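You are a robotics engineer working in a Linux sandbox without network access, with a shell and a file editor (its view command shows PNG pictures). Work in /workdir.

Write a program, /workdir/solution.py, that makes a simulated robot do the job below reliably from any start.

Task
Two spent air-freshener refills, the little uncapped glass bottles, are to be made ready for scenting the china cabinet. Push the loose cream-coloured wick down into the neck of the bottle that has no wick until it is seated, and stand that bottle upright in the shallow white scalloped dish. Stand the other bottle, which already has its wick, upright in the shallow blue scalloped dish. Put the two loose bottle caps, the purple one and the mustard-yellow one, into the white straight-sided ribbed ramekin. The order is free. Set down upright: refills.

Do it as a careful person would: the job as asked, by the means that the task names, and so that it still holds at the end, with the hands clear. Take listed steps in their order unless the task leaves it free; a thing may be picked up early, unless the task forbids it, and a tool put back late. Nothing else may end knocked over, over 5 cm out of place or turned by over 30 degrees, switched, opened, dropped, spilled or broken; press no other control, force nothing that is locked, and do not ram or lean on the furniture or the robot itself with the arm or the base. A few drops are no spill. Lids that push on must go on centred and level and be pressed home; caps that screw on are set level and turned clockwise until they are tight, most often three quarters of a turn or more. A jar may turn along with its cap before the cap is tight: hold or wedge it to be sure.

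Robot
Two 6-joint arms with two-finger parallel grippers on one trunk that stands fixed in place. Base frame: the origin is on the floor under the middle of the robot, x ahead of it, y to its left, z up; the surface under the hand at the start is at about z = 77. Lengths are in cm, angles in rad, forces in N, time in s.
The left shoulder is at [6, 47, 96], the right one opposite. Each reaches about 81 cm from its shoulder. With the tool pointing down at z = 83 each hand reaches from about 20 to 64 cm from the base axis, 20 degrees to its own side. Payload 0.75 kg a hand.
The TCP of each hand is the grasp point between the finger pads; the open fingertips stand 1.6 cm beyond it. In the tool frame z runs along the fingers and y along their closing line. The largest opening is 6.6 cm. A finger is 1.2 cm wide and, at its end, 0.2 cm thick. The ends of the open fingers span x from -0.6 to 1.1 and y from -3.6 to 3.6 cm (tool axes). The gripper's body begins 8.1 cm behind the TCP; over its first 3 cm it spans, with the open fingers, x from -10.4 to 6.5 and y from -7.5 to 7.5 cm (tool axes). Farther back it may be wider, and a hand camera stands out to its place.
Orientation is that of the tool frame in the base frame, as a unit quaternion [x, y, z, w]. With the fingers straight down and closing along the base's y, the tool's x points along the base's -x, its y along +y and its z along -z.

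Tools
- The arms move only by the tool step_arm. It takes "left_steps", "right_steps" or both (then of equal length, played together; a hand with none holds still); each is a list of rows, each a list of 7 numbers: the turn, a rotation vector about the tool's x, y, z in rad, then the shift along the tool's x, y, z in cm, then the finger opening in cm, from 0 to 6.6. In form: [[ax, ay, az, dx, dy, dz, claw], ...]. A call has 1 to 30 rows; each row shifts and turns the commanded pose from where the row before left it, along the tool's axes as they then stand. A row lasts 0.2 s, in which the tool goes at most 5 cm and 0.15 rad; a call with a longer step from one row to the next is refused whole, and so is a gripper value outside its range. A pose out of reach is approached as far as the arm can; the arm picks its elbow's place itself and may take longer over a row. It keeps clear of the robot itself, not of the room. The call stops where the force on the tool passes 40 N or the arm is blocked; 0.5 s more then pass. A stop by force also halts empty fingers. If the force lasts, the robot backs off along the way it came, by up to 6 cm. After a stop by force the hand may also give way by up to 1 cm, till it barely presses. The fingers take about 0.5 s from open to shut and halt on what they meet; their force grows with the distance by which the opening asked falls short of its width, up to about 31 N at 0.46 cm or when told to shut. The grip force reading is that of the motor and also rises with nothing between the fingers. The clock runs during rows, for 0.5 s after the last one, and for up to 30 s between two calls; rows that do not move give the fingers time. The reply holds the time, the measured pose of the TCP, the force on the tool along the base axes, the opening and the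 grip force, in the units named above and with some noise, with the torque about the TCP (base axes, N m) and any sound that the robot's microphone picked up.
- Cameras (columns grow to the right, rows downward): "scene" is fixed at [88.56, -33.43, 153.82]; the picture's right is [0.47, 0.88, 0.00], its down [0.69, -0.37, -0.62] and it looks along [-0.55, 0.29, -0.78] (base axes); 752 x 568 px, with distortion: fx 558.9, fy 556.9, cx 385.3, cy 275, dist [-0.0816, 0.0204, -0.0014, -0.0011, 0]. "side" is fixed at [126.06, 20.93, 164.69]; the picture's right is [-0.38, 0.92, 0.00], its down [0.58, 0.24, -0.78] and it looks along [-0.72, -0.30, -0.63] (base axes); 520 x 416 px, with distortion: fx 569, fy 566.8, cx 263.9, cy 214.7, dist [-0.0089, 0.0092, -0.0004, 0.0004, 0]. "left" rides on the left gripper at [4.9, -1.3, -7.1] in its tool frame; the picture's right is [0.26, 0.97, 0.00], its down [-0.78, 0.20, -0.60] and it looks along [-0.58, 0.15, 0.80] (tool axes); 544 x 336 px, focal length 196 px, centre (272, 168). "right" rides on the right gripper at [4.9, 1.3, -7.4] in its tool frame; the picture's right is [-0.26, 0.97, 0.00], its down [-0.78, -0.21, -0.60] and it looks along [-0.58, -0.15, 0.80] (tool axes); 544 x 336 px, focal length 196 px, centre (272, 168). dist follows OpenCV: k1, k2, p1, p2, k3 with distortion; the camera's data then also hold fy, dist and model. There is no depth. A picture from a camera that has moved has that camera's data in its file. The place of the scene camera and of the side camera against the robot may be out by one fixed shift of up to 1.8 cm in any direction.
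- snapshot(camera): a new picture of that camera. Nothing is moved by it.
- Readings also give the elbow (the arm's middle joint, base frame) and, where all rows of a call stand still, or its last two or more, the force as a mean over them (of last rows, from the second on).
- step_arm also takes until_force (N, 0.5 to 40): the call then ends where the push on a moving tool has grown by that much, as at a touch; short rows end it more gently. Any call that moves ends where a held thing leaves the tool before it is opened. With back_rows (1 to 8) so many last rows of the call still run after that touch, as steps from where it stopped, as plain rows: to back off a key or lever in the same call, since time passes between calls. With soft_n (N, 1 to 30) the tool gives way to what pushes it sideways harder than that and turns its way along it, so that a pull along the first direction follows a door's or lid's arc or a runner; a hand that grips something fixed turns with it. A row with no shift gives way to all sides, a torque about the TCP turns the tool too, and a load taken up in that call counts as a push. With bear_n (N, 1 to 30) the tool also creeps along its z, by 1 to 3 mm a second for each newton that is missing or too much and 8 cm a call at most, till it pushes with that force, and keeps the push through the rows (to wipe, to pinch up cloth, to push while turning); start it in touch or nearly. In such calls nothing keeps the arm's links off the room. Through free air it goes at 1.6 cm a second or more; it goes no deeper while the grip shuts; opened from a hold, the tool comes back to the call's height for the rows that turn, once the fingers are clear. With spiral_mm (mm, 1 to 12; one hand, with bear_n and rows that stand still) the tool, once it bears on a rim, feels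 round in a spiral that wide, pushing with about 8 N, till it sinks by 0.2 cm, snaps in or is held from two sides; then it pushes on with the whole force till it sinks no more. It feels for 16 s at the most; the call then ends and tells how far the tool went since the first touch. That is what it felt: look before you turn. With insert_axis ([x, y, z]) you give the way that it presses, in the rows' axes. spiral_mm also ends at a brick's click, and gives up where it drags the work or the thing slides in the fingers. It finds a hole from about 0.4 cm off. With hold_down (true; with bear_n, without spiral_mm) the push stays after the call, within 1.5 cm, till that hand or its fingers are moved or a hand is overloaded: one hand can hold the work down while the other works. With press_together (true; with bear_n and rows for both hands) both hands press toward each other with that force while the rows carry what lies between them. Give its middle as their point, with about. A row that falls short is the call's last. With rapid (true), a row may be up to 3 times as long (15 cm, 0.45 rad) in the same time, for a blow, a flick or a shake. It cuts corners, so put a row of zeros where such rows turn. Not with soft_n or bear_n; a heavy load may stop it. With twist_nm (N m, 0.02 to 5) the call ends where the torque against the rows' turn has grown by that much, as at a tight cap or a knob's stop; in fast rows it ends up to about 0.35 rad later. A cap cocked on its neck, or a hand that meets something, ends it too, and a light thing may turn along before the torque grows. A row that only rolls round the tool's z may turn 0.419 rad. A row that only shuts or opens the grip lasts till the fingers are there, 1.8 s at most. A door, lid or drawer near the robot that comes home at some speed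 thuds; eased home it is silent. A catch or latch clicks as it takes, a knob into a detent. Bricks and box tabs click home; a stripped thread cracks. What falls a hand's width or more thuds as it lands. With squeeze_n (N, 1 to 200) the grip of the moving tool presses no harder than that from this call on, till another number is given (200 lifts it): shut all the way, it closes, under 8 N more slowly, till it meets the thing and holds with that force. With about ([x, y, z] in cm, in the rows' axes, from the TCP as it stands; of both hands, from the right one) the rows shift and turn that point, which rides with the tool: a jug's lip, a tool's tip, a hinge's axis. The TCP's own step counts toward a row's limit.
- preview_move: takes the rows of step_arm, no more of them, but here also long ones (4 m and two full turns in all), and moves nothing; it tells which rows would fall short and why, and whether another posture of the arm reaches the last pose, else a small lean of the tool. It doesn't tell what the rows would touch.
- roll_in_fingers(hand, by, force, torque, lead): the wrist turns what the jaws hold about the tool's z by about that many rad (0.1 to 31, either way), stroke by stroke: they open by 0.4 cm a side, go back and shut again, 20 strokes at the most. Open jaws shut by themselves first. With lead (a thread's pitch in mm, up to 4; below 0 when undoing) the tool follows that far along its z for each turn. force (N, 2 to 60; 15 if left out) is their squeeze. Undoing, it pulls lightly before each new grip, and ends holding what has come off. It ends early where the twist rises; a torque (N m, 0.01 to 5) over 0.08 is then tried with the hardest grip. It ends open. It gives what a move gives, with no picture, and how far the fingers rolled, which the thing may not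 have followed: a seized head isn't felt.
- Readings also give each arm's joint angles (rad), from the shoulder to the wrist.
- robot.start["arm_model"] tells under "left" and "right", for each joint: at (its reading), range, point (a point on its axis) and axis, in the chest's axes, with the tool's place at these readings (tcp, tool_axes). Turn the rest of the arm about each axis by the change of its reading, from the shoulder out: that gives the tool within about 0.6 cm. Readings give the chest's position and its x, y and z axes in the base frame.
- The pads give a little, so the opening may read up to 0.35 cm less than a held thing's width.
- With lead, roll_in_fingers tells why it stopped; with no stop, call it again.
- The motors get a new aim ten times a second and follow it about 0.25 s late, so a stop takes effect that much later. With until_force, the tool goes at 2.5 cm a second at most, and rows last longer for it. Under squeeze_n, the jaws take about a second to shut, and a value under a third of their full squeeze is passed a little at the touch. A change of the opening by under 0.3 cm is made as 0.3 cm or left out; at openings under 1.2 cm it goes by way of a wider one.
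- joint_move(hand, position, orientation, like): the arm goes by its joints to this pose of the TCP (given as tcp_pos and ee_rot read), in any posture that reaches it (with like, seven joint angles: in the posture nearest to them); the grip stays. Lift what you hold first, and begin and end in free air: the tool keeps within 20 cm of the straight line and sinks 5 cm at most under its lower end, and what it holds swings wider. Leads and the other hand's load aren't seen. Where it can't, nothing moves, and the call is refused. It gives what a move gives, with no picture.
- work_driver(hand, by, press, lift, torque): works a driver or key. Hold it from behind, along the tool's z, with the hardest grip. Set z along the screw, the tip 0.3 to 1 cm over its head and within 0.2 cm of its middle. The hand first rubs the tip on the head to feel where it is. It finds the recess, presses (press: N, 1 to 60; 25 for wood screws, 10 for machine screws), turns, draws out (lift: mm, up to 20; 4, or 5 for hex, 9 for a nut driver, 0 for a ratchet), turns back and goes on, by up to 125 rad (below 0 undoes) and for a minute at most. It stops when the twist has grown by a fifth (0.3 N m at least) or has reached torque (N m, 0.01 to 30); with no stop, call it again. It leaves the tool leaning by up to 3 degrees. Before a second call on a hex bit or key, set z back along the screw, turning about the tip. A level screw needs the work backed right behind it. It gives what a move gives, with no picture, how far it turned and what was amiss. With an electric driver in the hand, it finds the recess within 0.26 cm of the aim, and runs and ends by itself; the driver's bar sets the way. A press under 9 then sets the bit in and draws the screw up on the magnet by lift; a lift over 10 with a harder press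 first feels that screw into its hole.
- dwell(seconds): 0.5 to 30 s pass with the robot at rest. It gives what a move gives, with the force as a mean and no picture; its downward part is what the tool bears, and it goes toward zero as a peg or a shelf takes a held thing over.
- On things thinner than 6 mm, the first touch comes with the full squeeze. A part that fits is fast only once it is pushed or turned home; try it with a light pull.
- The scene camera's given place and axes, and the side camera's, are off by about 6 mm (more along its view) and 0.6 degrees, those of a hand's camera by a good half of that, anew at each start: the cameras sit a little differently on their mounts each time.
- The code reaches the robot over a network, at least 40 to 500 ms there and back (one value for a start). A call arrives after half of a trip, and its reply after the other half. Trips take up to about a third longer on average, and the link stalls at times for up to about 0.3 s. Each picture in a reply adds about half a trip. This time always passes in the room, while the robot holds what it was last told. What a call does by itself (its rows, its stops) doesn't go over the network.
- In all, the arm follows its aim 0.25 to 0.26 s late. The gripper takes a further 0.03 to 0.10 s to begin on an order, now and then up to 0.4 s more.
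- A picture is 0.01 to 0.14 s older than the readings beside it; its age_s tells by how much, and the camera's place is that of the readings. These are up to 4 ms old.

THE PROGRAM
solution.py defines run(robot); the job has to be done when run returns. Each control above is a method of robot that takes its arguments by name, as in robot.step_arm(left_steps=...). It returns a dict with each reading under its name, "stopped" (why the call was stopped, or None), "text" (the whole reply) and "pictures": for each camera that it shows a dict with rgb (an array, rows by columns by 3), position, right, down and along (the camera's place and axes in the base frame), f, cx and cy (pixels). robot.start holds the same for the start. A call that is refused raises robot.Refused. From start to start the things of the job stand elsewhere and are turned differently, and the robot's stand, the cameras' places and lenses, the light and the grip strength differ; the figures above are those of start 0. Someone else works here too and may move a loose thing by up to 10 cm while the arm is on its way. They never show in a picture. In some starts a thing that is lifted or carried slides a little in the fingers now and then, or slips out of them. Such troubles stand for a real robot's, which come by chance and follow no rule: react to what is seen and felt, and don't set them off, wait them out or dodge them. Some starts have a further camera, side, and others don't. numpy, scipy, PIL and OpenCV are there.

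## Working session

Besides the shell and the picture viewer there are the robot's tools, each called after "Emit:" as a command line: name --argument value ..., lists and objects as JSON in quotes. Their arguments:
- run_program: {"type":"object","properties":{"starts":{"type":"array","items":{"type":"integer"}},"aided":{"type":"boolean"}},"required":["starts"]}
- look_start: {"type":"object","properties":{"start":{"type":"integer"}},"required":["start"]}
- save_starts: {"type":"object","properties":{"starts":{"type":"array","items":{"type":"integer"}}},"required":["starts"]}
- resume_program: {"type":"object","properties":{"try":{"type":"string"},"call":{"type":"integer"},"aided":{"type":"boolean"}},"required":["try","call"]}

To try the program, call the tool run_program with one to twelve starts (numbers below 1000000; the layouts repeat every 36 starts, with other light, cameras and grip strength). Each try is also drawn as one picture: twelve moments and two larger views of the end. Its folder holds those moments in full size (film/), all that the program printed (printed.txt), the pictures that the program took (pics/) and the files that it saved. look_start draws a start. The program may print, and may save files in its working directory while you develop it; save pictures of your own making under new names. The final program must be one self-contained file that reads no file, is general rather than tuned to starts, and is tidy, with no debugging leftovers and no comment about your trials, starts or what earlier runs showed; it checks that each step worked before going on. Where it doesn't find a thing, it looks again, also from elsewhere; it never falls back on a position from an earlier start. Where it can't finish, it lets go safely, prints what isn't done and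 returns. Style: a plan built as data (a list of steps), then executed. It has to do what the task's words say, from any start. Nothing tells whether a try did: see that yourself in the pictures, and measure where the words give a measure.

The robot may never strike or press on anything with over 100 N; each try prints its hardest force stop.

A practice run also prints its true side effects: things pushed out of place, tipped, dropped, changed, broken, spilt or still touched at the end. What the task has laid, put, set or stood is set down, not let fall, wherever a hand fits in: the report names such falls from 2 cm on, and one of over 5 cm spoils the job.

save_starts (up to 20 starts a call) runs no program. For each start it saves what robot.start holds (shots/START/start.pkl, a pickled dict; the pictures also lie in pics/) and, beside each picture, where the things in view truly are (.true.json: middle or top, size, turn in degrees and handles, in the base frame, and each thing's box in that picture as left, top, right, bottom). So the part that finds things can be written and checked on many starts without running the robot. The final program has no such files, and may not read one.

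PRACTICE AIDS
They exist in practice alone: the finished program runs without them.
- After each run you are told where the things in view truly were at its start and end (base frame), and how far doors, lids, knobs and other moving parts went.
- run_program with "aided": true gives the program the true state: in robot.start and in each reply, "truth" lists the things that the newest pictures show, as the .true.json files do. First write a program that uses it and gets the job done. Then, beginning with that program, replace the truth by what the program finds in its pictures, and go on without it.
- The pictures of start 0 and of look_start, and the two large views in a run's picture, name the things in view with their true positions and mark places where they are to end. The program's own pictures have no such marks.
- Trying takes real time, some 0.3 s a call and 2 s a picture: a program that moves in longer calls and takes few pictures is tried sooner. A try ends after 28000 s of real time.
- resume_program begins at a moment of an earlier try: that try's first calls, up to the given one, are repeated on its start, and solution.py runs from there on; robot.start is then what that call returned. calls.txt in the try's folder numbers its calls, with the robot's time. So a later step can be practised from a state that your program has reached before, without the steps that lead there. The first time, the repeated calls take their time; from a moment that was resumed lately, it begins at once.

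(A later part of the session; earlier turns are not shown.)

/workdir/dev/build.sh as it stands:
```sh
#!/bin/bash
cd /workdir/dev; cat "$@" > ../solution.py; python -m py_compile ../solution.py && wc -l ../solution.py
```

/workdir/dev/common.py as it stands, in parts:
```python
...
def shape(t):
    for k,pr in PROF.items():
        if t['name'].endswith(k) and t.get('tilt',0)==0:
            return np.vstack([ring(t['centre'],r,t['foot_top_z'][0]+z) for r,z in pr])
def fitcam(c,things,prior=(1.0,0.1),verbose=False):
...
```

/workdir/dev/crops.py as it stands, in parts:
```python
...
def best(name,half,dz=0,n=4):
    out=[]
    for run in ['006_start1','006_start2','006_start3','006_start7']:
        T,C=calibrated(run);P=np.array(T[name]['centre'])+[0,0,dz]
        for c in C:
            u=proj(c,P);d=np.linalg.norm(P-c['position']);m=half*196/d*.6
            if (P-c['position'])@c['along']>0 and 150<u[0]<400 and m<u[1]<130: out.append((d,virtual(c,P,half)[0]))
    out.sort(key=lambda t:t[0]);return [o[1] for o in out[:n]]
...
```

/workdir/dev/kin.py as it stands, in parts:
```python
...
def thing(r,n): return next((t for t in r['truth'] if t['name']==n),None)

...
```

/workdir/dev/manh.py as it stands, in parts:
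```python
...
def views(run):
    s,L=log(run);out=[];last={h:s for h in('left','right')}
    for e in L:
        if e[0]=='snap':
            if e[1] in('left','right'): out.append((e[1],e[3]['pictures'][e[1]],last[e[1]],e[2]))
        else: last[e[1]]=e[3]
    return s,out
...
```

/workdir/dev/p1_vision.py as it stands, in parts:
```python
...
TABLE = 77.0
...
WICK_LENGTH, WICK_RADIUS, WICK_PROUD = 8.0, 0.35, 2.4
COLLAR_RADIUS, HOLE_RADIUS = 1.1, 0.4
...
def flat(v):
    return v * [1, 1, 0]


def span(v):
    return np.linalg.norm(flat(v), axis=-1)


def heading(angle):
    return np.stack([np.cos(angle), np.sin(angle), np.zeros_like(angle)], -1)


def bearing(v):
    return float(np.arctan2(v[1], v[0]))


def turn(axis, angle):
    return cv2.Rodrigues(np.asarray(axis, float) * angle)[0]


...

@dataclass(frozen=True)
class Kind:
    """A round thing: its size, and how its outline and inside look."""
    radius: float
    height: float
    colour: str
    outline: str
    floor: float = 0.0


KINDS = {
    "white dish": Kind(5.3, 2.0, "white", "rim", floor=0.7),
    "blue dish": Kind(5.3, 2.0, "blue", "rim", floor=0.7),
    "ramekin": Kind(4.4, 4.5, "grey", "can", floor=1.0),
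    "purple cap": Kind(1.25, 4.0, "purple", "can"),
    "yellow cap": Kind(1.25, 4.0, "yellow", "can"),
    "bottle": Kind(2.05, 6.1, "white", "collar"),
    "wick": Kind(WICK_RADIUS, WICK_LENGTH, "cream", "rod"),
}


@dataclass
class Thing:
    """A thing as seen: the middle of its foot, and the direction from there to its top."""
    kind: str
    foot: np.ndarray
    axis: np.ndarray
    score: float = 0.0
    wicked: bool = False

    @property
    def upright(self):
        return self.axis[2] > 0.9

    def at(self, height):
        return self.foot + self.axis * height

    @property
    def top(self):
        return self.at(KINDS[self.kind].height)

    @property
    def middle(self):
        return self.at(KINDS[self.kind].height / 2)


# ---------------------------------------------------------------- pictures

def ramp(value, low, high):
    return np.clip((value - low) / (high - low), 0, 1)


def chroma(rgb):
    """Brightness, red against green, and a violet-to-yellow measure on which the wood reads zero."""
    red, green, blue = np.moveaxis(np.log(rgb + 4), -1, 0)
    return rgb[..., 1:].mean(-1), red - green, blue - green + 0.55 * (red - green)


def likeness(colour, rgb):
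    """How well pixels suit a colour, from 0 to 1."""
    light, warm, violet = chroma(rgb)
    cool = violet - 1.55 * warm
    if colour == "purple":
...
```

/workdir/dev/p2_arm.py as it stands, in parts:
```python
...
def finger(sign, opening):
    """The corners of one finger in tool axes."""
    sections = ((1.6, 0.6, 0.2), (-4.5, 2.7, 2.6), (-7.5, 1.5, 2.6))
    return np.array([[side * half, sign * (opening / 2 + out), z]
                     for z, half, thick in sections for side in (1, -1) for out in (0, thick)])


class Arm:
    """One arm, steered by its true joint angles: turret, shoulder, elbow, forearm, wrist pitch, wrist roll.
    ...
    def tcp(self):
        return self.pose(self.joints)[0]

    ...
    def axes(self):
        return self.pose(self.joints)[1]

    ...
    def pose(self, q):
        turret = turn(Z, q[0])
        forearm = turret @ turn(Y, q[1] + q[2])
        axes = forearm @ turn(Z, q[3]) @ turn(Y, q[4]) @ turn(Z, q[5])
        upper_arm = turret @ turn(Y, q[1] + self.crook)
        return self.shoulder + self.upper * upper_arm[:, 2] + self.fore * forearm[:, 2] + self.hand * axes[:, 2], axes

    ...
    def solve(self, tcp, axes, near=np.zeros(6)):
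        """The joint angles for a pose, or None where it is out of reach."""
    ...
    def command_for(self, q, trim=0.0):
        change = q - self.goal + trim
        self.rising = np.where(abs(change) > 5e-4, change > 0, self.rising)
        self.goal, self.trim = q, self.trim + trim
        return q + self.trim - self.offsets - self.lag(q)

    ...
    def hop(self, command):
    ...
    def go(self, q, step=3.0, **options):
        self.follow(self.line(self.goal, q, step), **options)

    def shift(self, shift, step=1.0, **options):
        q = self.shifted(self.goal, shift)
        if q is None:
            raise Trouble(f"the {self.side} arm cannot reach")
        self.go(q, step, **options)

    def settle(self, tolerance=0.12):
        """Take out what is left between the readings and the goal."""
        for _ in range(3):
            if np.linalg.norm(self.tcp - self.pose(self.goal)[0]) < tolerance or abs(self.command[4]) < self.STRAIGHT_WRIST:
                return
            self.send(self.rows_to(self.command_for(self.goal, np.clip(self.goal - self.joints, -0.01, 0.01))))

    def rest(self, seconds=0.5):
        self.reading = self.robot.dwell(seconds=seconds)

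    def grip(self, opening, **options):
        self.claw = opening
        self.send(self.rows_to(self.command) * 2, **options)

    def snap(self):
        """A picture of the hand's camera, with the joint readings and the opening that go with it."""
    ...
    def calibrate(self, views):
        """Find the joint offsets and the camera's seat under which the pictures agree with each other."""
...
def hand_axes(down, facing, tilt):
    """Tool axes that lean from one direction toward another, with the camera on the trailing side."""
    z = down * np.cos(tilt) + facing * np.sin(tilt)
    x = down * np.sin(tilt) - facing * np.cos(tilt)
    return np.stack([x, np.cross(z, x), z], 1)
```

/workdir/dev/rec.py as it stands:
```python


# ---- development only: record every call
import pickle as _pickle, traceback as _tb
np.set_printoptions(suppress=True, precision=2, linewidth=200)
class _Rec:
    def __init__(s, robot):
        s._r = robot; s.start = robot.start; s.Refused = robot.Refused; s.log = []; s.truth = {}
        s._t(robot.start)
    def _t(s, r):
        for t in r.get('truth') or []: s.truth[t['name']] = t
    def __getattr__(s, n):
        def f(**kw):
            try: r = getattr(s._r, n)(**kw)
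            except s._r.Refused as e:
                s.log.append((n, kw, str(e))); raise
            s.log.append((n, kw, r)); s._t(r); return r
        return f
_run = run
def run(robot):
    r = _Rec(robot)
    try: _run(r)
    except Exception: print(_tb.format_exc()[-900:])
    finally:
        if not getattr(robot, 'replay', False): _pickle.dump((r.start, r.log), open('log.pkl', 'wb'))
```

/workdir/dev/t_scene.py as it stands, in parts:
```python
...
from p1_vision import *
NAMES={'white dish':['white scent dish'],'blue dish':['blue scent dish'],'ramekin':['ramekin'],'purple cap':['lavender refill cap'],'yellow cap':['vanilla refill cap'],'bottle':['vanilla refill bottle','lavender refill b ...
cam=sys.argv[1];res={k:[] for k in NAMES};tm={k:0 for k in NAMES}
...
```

View /workdir/view/a.png

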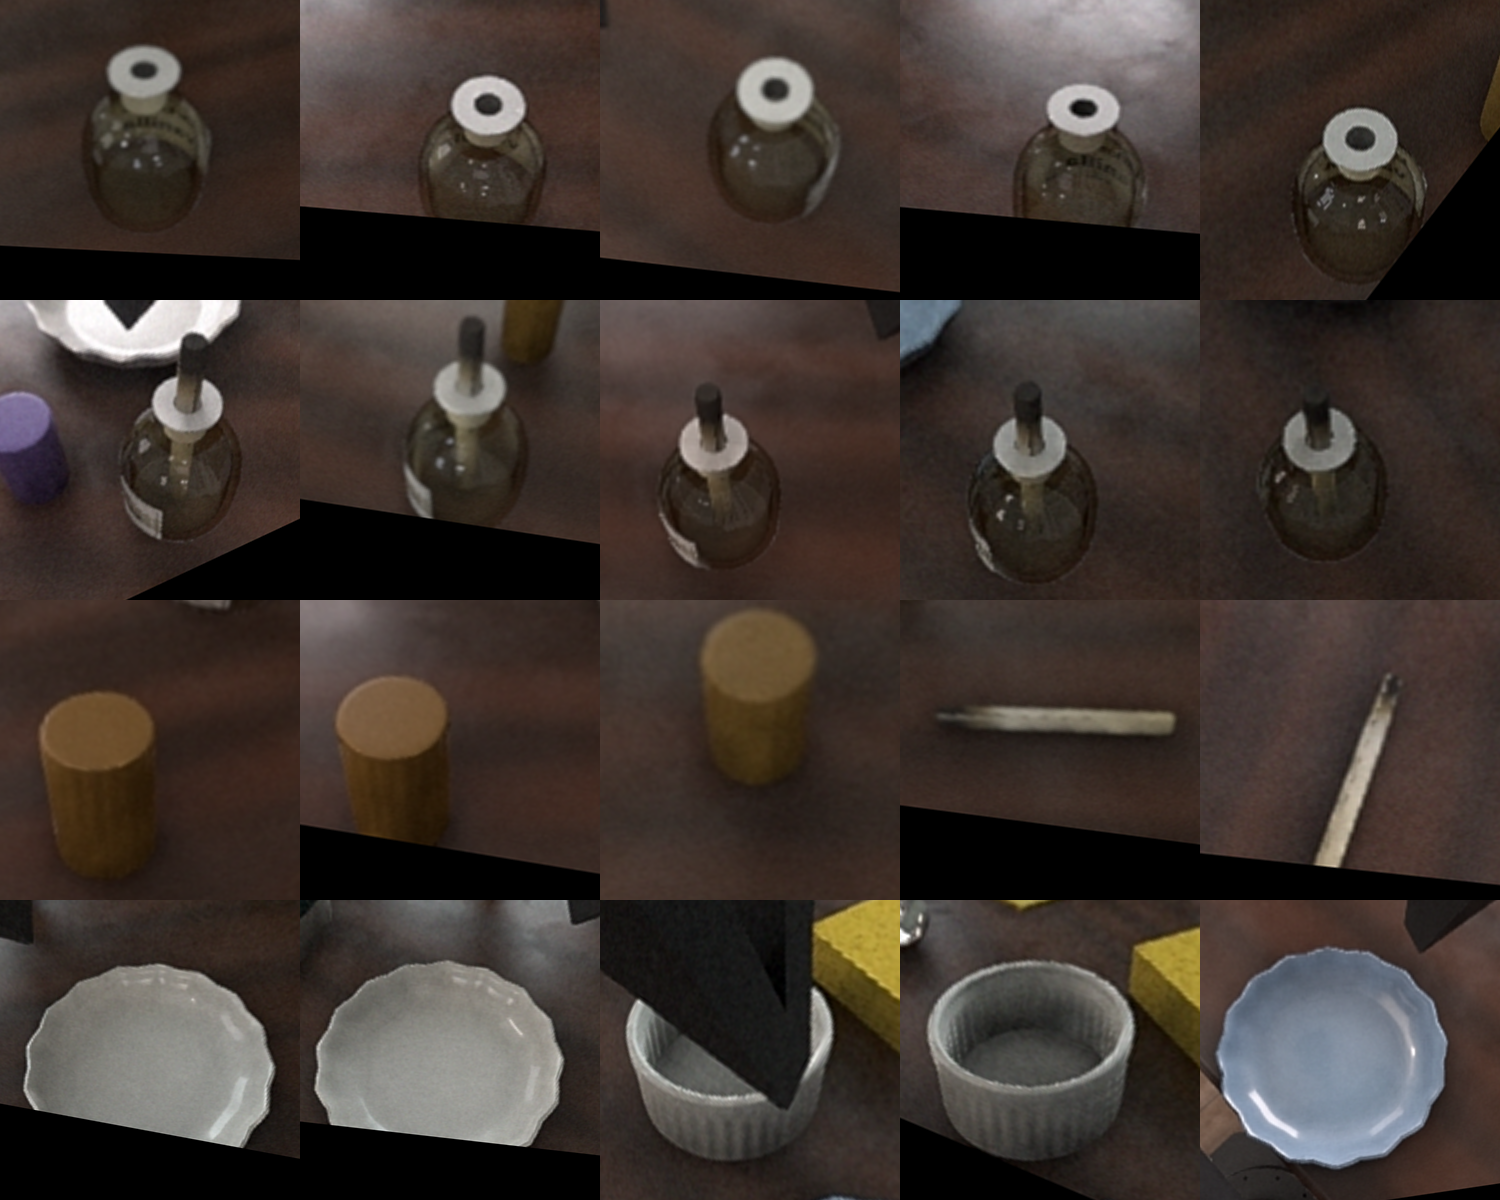

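```bash
cd /workdir; ls -la runs/007_start1 runs/006_start1 | head -40; cat runs/007_start1/printed.txt; ls runs/007_start1/pics | head -8; head -5 runs/007_start1/calls.txt | cut -c1-300
```

```text
runs/006_start1:
total 20356
drwxr-xr-x  4 agent agent     4096 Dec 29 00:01 .
drwxr-xr-x 18 agent agent     4096 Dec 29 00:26 ..
-rw-r--r--  1 agent agent     2068 Jan  1  1970 calls.txt
drwxr-xr-x  2 agent agent     4096 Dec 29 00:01 film
-rw-r--r--  1 agent agent  1294886 Jan  1  1970 film.png
-rw-r--r--  1 agent agent 19516431 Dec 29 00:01 log.pkl
drwxr-xr-x  2 agent agent     4096 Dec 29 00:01 pics
-rw-r--r--  1 agent agent     2990 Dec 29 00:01 printed.txt
-rw-r--r--  1 agent agent     1754 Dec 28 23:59 solution.py

runs/007_start1:
total 1348
drwxr-xr-x  4 agent agent    4096 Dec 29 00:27 .
drwxr-xr-x 18 agent agent    4096 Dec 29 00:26 ..
-rw-r--r--  1 agent agent    1013 Jan  1  1970 calls.txt
drwxr-xr-x  2 agent agent    4096 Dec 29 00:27 film
-rw-r--r--  1 agent agent 1323582 Jan  1  1970 film.png
drwxr-xr-x  2 agent agent    4096 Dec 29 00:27 pics
-rw-r--r--  1 agent agent     174 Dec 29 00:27 printed.txt
-rw-r--r--  1 agent agent   28333 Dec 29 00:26 solution.py
right [ 0.   -0.2   0.25  4.52 -1.99  1.56] [ 0.38  0.06 -0.09] [0.21 0.05 0.02] 34.5
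left [-0.    0.13 -0.32  4.73 -1.4  -0.17] [ 0.45  0.29 -0.38] [-0.04  0.13 -0.05] 63.1
000_left.json
000_left.png
000_right.json
000_right.png
000_scene.json
000_scene.png
000_side.json
000_side.png
1 2.3 s joint_move
2 3.7 s joint_move
3 4.8 s dwell
4 5.0 s snapshot
5 6.6 s joint_move
```

```bash
cd /workdir/dev; sed -i "s/if not getattr(robot, 'replay', False):/if type(robot).__name__ != 'Replay':/" rec.py
python - <<'EOF'
s=open('p1_vision.py').read()
a=s.index('@dataclass(frozen=True)\nclass Kind');b=s.index('@dataclass\nclass Thing')
s=s[:a]+'''@dataclass(frozen=True)
class Kind:
    """A round thing: its size, how it looks, and its body as rings (inner and outer radius, bottom, top)."""
    radius: float
    height: float
    colour: str
    outline: str
    rings: tuple
    floor: float = 0.0


DISH = ((0, 5.4, 0, 0.7), (3.9, 5.4, 0, 2.1))
KINDS = {
    "white dish": Kind(5.3, 2.0, "white", "rim", DISH, floor=0.7),
    "blue dish": Kind(5.3, 2.0, "blue", "rim", DISH, floor=0.7),
    "ramekin": Kind(4.4, 4.5, "grey", "can", ((0, 4.5, 0, 1.0), (3.9, 4.5, 0, 4.6)), floor=1.0),
    "purple cap": Kind(1.25, 4.0, "purple", "can", ((0, 1.25, 0, 4.0),)),
    "yellow cap": Kind(1.25, 4.0, "yellow", "can", ((0, 1.25, 0, 4.0),)),
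    "bottle": Kind(2.05, 6.1, "white", "collar", ((0, 2.05, 0, 4.8), (0, COLLAR_RADIUS, 0, 6.1))),
    "wick": Kind(WICK_RADIUS, WICK_LENGTH, "cream", "rod", ((0, WICK_RADIUS, 0, WICK_LENGTH),)),
}


'''+s[b:]
s=s.replace('''        return self.at(KINDS[self.kind].height / 2)
''','''        return self.at(KINDS[self.kind].height / 2)

    @property
    def rings(self):
        kind = KINDS[self.kind]
        return kind.rings + (((0, WICK_RADIUS, 0, kind.height + self.proud),) if self.proud else ())

    def distance(self, points):
        """How far the nearest of these points is from the thing's body."""
        along = (points - self.foot) @ self.axis
        out = np.linalg.norm(points - self.foot - along[..., None] * self.axis, axis=-1)
        nearest = np.inf
        for inner, outer, bottom, top in self.rings:
            sideways = np.maximum(out - outer, inner - out if inner else -np.inf)
            lengthwise = np.maximum(along - top, bottom - along)
            gap = np.hypot(np.maximum(sideways, 0), np.maximum(lengthwise, 0))
            nearest = min(nearest, (gap + np.minimum(np.maximum(sideways, lengthwise), 0)).min())
        return nearest
''').replace("    wicked: bool = False\n","    proud: float = 0.0\n")
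open('p1_vision.py','w').write(s)
EOF
cat > p3_plan.py <<'EOF'


# ---------------------------------------------------------------- room for the hand

def lattice(low, high, step=2.0):
    ticks = [np.linspace(a, b, int(np.ceil((b - a) / step)) + 1) for a, b in zip(low, high)]
    return np.stack(np.meshgrid(*ticks), -1).reshape(-1, 3)


GRIPPER_BODY = np.vstack([lattice((-2, -7.5, -12), (2, 7.5, -7)), lattice((-11, -2.4, -14), (-6.5, 2.4, -8)),
                          lattice((4, -2.4, -11), (6.5, 2.4, -6.6)), lattice((-4, -4, -20), (4, 4, -12), 4.0)])


def finger_points(opening):
    shares = np.linspace(0, 1, 7)[:, None, None]
    points = []
    for sign in (1, -1):
        tip, knuckle, root = finger(sign, opening).reshape(3, 4, 3)
        for corners in (tip + shares * (knuckle - tip), knuckle + shares[2::2] * (root - knuckle)):
            points += [corners.reshape(-1, 3), ((corners[:, :2] + corners[:, 2:]) / 2).reshape(-1, 3)]
    return np.vstack(points)


def clearance(poses, opening, things, load=np.zeros((0, 3))):
    """The least room that the gripper and its load have in any of these poses."""
    fingers = np.vstack([finger_points(opening), load])
    body = np.vstack([tcp + GRIPPER_BODY @ axes.T for tcp, axes in poses])
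    points = np.vstack([tcp + fingers @ axes.T for tcp, axes in poses] + [body])
    points = points[points[:, 2] < TABLE + 16]
    room = body[:, 2].min() - TABLE - 1.0
    return min([room] + [thing.distance(points) for thing in things if len(points)])


def strain(q):
    """How awkward a posture is for fine work: a nearly straight wrist or elbow, or a folded elbow."""
    return 4 * ramp(abs(q[4]), 0.55, 0.3) ** 2 + ramp(q[2], 0.95, 0.5) ** 2 + ramp(q[2], 2.7, 2.95)
EOF
cat > e2.py <<'EOF'


def posture(arm, point, swing, tilt, roll=0.0):
    point = np.array(point, float)
    return arm.solve(point, hand_axes(-Z, heading(bearing(point - arm.shoulder) + swing), tilt) @ turn(Z, roll))

VANTAGE = [(32, -30, 100, 0, 0.0, 0), (30, -12, 100, -0.8, 0.1, 0), (34, 0, 98, -1.2, 0.35, 0), (46, -2, 97, -0.3, 0.3, 0),
                     (50, -18, 97, -0.9, 0.0, 0), (50, -30, 96, 0.0, 0.3, 0), (44, -38, 97, 0.9, 0.3, 0), (34, -36, 95, 0.1, 1.25, 0), (34,-24,96,-0.2,1.2,0.5),(36,-24,98,0.7,-0.2,0)]
NAMES={'white scent dish':'white dish','blue scent dish':'blue dish','ramekin':'ramekin','lavender refill cap':'purple cap','vanilla refill cap':'yellow cap','vanilla refill bottle':'bottle','lavender refill bottle':'bottle'}
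def run(robot):
    arms = {s: Arm(robot, s) for s in ("left", "right")}
    park = {s: posture(a, (30, -47 * a.sign, 105), 0, 0.1) for s, a in arms.items()}
    arms['left'].hop(arms['left'].command_for(park['left']))
    arm = arms['right']; views = []
    for x, y, z, *angles in VANTAGE:
        arm.hop(arm.command_for(posture(arm, (x, y, z), *angles))); arm.rest()
        views.append(arm.snap())
    arm.calibrate(views)
    T=robot.truth
    W={n:Thing(k,flat(np.array(T[n]['centre']))+Z*TABLE,Z,proud=2.4*(n=='lavender refill bottle')) for n,k in NAMES.items()}
    f=open('notes.txt','w')
    def note(tag,pic=True):
        if pic: arm.snap()
        w=T['vanilla wick'];b=T['vanilla refill bottle']
        print(len(robot.log),tag,'err',arm.tcp-arm.pose(arm.goal)[0],'z %.2f'%arm.tcp[2],'F',arm.force,'op',arm.opening,'wick',w['centre'],w['yaw'],w['tilt'],w['foot_top_z'],'bottle',b['centre'],b['tilt'],[l for l in arm.reading['text'].split('\n') if 'sound' in l or 'hear' in l],file=f,flush=True)
    th=np.radians(60);L=4.6
    c=np.array(T['vanilla wick']['centre']);c[2]=77.35;d=-Y
    R=hand_axes(d,-Z,th);p=c+d*(4-L)-R[:,2]*1.55
    print('clear',clearance([(p,R)],2.5,W.values()),file=f)
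    arm.grip(2.5)
    arm.go(arm.solve(p+Z*10-d*4,R));note('look')
    arm.go(arm.solve(p+Z*4,R));arm.rest();note('look2')
    arm.go(arm.solve(p+Z*1.2,R),1.0);arm.settle();note('low')
    for i in range(8):
        arm.shift(-Z*0.3);note('down',False)
        if arm.tcp[2]-arm.pose(arm.goal)[0][2]>0.3: break
    note('touch')
    arm.grip(0.0);note('shut')
    arm.shift(Z*3);note('lift')
    arm.shift(Z*10,2);note('high')
    tip=np.array([0,0,1.55])+L*np.array([np.sin(th),0,np.cos(th)])
    top=W['vanilla refill bottle'].top;best=[]
    for swing in np.arange(-1.2,1.3,0.15):
        R=hand_axes(-Z,heading(bearing(top-arm.shoulder)+swing),th);p=top-R@tip
        q=arm.solve(p,R)
        if q is None: continue
        qs=[arm.solve(p+Z*h,R,q) for h in(-3.5,4)]
        if any(a is None for a in qs): continue
        room=clearance([(p-Z*3.5,R)],2.5,[t for n,t in W.items() if n!='vanilla refill bottle'])
        best.append((max(map(strain,qs))+0.5*swing**2+max(0,2-room)**2,swing,room,q,p,R))
    _,swing,room,q,p,R=min(best,key=lambda b:b[0]);print('swing',swing,room,q,file=f)
    fa=flat(R[:,2])/span(R[:,2])
    arm.go(arm.solve(p+Z*5-fa*8,R,q));arm.rest();note('far')
    arm.go(arm.solve(p+Z*2-fa*3,R,q),1.0);arm.rest();note('near')
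    arm.go(arm.solve(p+Z*2,R,q),1.0);arm.rest();note('over')
    arm.rest(3);note('creep',False)
    arm.shift(-Z*1.0,0.5);arm.settle(0.05);note('over1')
    for i in range(2):
        w=T['vanilla wick'];e=flat(top-np.array(w['centre']))
        arm.shift(e);arm.settle(0.04);note('align')
    robot.snapshot(camera='scene')
    for i in range(12):
        arm.shift(-Z*0.4,0.4);note('in',i<5 or i%2==0)
        if arm.tcp[2]-arm.pose(arm.goal)[0][2]>0.9 or (arm.tcp+arm.axes@tip)[2]<top[2]-3.4: break
    note('end')
    arm.grip(2.5);note('open')
    arm.shift(-fa*4+Z*3);arm.rest();note('back')
    robot.snapshot(camera='scene')
EOF
./build.sh p1_vision.py p2_arm.py p3_plan.py e2.py rec.py
```

```text
715 ../solution.py
```

Emit:
run_program --starts '[1,5,20,25]' --aided true

```text
start 1: the program ran to its end; ended at 107 s after 109 calls; force stops 0; side effects: none; picture: runs/008_start1/film.png
truly, at the start (base frame, cm): vanilla refill bottle middle [55.1, -33.1, 80.0], turned -179.0 degrees; white scent dish middle [63.4, -20.2, 78.0], turned -74.0 degrees; lavender refill bottle middle [41.0, -14.0, 80.0], turned 180.0 degrees; blue scent dish middle [25.4, 0.9, 78.0], turned -109.0 degrees; lavender refill cap middle [26.6, -15.6, 79.0], turned -134.0 degrees; ramekin middle [52.9, 6.2, 79.3], turned -88.0 degrees; vanilla refill cap middle [45.2, -25.8, 79.0], turned 161.0 degrees; lavender wick middle [41.0, -14.0, 81.5], turned 180.0 degrees; vanilla wick middle [34.0, -20.0, 77.3], turned 180.0 degrees; polish lid middle [65.0, -4.0, 80.3], turned -90.0 degrees; polishing sponge middle [63.5, 10.0, 78.6]; warmer switch middle [51.5, -58.1, 79.3], turned to -12.0 degrees (shut -12.0, open 12.0); silver polish tub middle [65.0, -4.0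, 78.8], turned -90.0 degrees; serving spoon middle [51.0, 37.0, 78.1], turned -92.0 degrees; candle warmer middle [58.2, -58.0, 78.7], turned 180.0 degrees; buffet lamp middle [74.6, -61.9, 113.0], turned 180.0 degrees
truly, at the end (base frame, cm): vanilla refill bottle middle [55.1, -33.1, 80.0], turned -179.0 degrees; white scent dish middle [63.4, -20.2, 78.0], turned -74.0 degrees; lavender refill bottle middle [41.0, -14.0, 80.0], turned 180.0 degrees; blue scent dish middle [25.4, 0.9, 78.0], turned -109.0 degrees; lavender refill cap middle [26.6, -15.6, 79.0], turned -134.0 degrees; ramekin middle [52.9, 6.2, 79.3], turned -88.0 degrees; vanilla refill cap middle [45.2, -25.8, 79.0], turned 161.0 degrees; vanilla wick middle [55.2, -33.1, 81.4], turned 163.0 degrees; warmer switch middle [51.5, -58.1, 79.3], turned to -12.0 degrees (shut -12.0, open 12.0); candle warmer middle [58.2, -58.0, 78.7], turned 180.0 degrees; lavender wick middle [41.0, -14.0, 81.5], turned 180.0 degrees; fig candle lid middle [78.0, -42.0, 84.7], turned -95.0 degrees; cedar candle lid middle [79.0, -31.0, 84.7], turned -95.0 degrees; fig jar candle middle [78.0, -42.0, 81.0], turned -95.0 degrees; cedar jar candle middle [79.0, -31.0, 81.0], turned -95.0 degrees; lamp button middle [73.1, -62.2, 80.5], slid to -0.0 (shut 0.0, open 0.4)
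truly, parts that move: warmer switch turns from -12 (shut) to 12 (open) degrees: -12 at the start, -12 to -12 on the way, -12 at the end; lamp button slides from 0 (shut) to 4 (open) mm: -0 at the start, -0 to -0 on the way, -0 at the end

start 5: the program ran to its end; ended at 121 s after 99 calls; force stops 0; side effects: none; picture: runs/008_start5/film.png
truly, at the start (base frame, cm): vanilla refill bottle middle [31.6, -38.6, 80.0], turned 120.0 degrees; white scent dish middle [63.5, -18.0, 78.0], turned 29.0 degrees; lavender refill bottle middle [41.0, -14.0, 80.0], turned 180.0 degrees; blue scent dish middle [29.6, 12.4, 78.0], turned -118.0 degrees; lavender refill cap middle [22.8, -18.1, 79.0], turned 52.0 degrees; ramekin middle [40.6, -1.4, 79.3], turned -10.0 degrees; vanilla refill cap middle [49.3, -31.7, 79.0], turned 112.0 degrees; serving spoon middle [51.0, 37.0, 78.1], turned -92.0 degrees; warmer switch middle [51.5, -58.1, 79.3], turned to -12.0 degrees (shut -12.0, open 12.0); vanilla wick middle [34.0, -20.0, 77.3], turned 180.0 degrees; lavender wick middle [41.0, -14.0, 81.5], turned 180.0 degrees; yellow polishing cloth middle [68.9, 37.0, 77.3], its own corners [[78.9, 49.1, 77.4], [57.7, 47.3, 77.4], [59.6, 26.0, 77.3], [80.6, 27.8, 77.4]], 100% lying open; white linen napkin middle [63.8, 69.9, 77.1], its own corners [[81.7, 86.9, 77.3], [49.1, 87.3, 77.1], [47.3, 54.7, 77.1], [80.0, 54.3, 77.1]], 100% lying open; candle warmer middle [58.2, -58.0, 78.7], turned 180.0 degrees
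truly, at the end (base frame, cm): vanilla refill bottle middle [31.6, -38.6, 80.0], turned 120.0 degrees; white scent dish middle [63.5, -18.0, 78.0], turned 29.0 degrees; lavender refill bottle middle [41.0, -14.0, 80.0], turned 179.0 degrees; blue scent dish middle [29.6, 12.4, 78.0], turned -118.0 degrees; lavender refill cap middle [22.8, -18.1, 79.0], turned 52.0 degrees; ramekin middle [40.6, -1.4, 79.3], turned -10.0 degrees; vanilla refill cap middle [49.3, -31.7, 79.0], turned 112.0 degrees; vanilla wick middle [32.6, -40.0, 86.4], turned 87.0 degrees; lavender wick middle [41.0, -14.0, 81.5], turned 179.0 degrees; warmer switch middle [51.5, -58.1, 79.3], turned to -12.0 degrees (shut -12.0, open 12.0); serving spoon middle [51.0, 37.0, 78.1], turned -92.0 degrees; candle warmer middle [58.2, -58.0, 78.7], turned 180.0 degrees
truly, parts that move: warmer switch turns from -12 (shut) to 12 (open) degrees: -12 at the start, -12 to -12 on the way, -12 at the end

start 20: the program ran to its end; ended at 82 s after 72 calls; force stops 0; side effects: none; picture: runs/008_start20/film.png
truly, at the start (base frame, cm): vanilla refill bottle middle [53.6, -31.8, 80.0], turned -171.0 degrees; white scent dish middle [58.3, -16.6, 78.0], turned 176.0 degrees; lavender refill bottle middle [41.0, -14.0, 80.0], turned -180.0 degrees; blue scent dish middle [32.7, 11.3, 78.0], turned 137.0 degrees; lavender refill cap middle [27.7, -20.7, 79.0], turned -146.0 degrees; ramekin middle [51.6, 5.0, 79.3], turned 149.0 degrees; vanilla refill cap middle [44.2, -32.6, 79.0], turned -2.0 degrees; lavender wick middle [41.0, -14.0, 81.5], turned -180.0 degrees; vanilla wick middle [34.0, -20.0, 77.3], turned -180.0 degrees; polish lid middle [65.0, -4.0, 80.3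], turned -90.0 degrees; polishing sponge middle [63.5, 10.0, 78.6]; silver polish tub middle [65.0, -4.0, 78.8], turned -90.0 degrees; warmer switch middle [51.5, -58.1, 79.3], turned to -12.0 degrees (shut -12.0, open 12.0); serving spoon middle [51.0, 37.0, 78.1], turned -92.0 degrees; candle warmer middle [58.2, -58.0, 78.7], turned 180.0 degrees
truly, at the end (base frame, cm): vanilla refill bottle middle [53.6, -31.8, 80.0], turned -171.0 degrees; white scent dish middle [58.3, -16.6, 78.0], turned 176.0 degrees; lavender refill bottle middle [41.0, -14.0, 80.0], turned -180.0 degrees; blue scent dish middle [32.7, 11.3, 78.0], turned 137.0 degrees; lavender refill cap middle [27.7, -20.7, 79.0], turned -146.0 degrees; ramekin middle [51.6, 5.0, 79.3], turned 149.0 degrees; vanilla refill cap middle [44.2, -32.6, 79.0], turned -2.0 degrees; fig candle lid middle [78.0, -42.0, 84.7], turned -95.0 degrees; fig jar candle middle [78.0, -42.0, 81.0], turned -95.0 degrees; cedar candle lid middle [79.0, -31.0, 84.7], turned -95.0 degrees; buffet lamp middle [74.6, -61.9, 113.0], turned 180.0 degrees; lamp button middle [73.1, -62.2, 80.5], slid to -0.0 (shut 0.0, open 0.4); cedar jar candle middle [79.0, -31.0, 81.0], turned -95.0 degrees; candle warmer middle [58.2, -58.0, 78.7], turned 180.0 degrees; warmer switch middle [51.5, -58.1, 79.3], turned to -12.0 degrees (shut -12.0, open 12.0); boxwood topiary middle [96.6, -58.0, 96.4], turned -180.0 degrees
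truly, parts that move: warmer switch turns from -12 (shut) to 12 (open) degrees: -12 at the start, -12 to -12 on the way, -12 at the end; lamp button slides from 0 (shut) to 4 (open) mm: -0 at the start, -0 to -0 on the way, -0 at the end
Traceback (most recent call last):
  File "solution.py", line 712, in run
    try: _run(r)
         ~~~~^^^
  File "solution.py", line 682, in run
    arm.shift(e);arm.settle(0.04);note('align')
    ~~~~~~~~~^^^
  File "solution.py", line 497, in shift
    raise Trouble(f"the {self.side} arm cannot reach")
<run_path>.Trouble: the right arm cannot reach

start 25: the program ran to its end; ended at 118 s after 102 calls; force stops 0; side effects: none; picture: runs/008_start25/film.png
truly, at the start (base frame, cm): vanilla refill bottle middle [50.1, -40.3, 80.0], turned -38.0 degrees; white scent dish middle [50.6, -16.9, 78.0], turned 172.0 degrees; lavender refill bottle middle [41.0, -19.0, 80.0], turned 180.0 degrees; blue scent dish middle [33.8, -5.5, 78.0], turned -176.0 degrees; lavender refill cap middle [24.3, -18.2, 79.0], turned -139.0 degrees; ramekin middle [49.9, -4.1, 79.3], turned 164.0 degrees; vanilla refill cap middle [50.9, -27.9, 79.0], turned 16.0 degrees; lavender wick middle [41.0, -19.0, 81.5], turned 180.0 degrees; vanilla wick middle [34.0, -25.0, 77.3], turned 180.0 degrees; polish lid middle [65.0, -9.0, 80.3], turned -90.0 degrees; polishing sponge middle [63.5, 5.0, 78.6]; silver polish tub middle [65.0, -9.0, 78.8], turned -90.0 degrees; warmer switch middle [51.5, -63.1, 79.3], turned to -12.0 degrees (shut -12.0, open 12.0); serving spoon middle [51.0, 32.0, 78.1], turned -92.0 degrees
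truly, at the end (base frame, cm): vanilla refill bottle middle [50.1, -40.3, 80.0], turned -38.0 degrees; white scent dish middle [50.6, -16.9, 78.0], turned 172.0 degrees; lavender refill bottle middle [41.0, -19.0, 80.0], turned 180.0 degrees; blue scent dish middle [33.8, -5.5, 78.0], turned -176.0 degrees; lavender refill cap middle [24.3, -18.2, 79.0], turned -139.0 degrees; ramekin middle [49.9, -4.1, 79.3], turned 164.0 degrees; vanilla refill cap middle [50.9, -27.9, 79.0], turned 16.0 degrees; vanilla wick middle [46.0, -42.0, 79.6], turned 99.0 degrees; warmer switch middle [51.5, -63.1, 79.3], turned to -12.0 degrees (shut -12.0, open 12.0); lavender wick middle [41.0, -19.0, 81.5], turned 180.0 degrees; candle warmer middle [58.2, -63.0, 78.7], turned 180.0 degrees; fig candle lid middle [78.0, -47.0, 84.7], turned -95.0 degrees; fig jar candle middle [78.0, -47.0, 81.0], turned -95.0 degrees; cedar candle lid middle [79.0, -36.0, 84.7], turned -95.0 degrees; cedar jar candle middle [79.0, -36.0, 81.0], turned -95.0 degrees; buffet lamp middle [74.6, -66.9, 113.0], turned 180.0 degrees
truly, parts that move: warmer switch turns from -12 (shut) to 12 (open) degrees: -12 at the start, -12 to -12 on the way, -12 at the end; lamp button slides from 0 (shut) to 4 (open) mm: -0 at the start, -0 to -0 on the way, -0 at the end
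```

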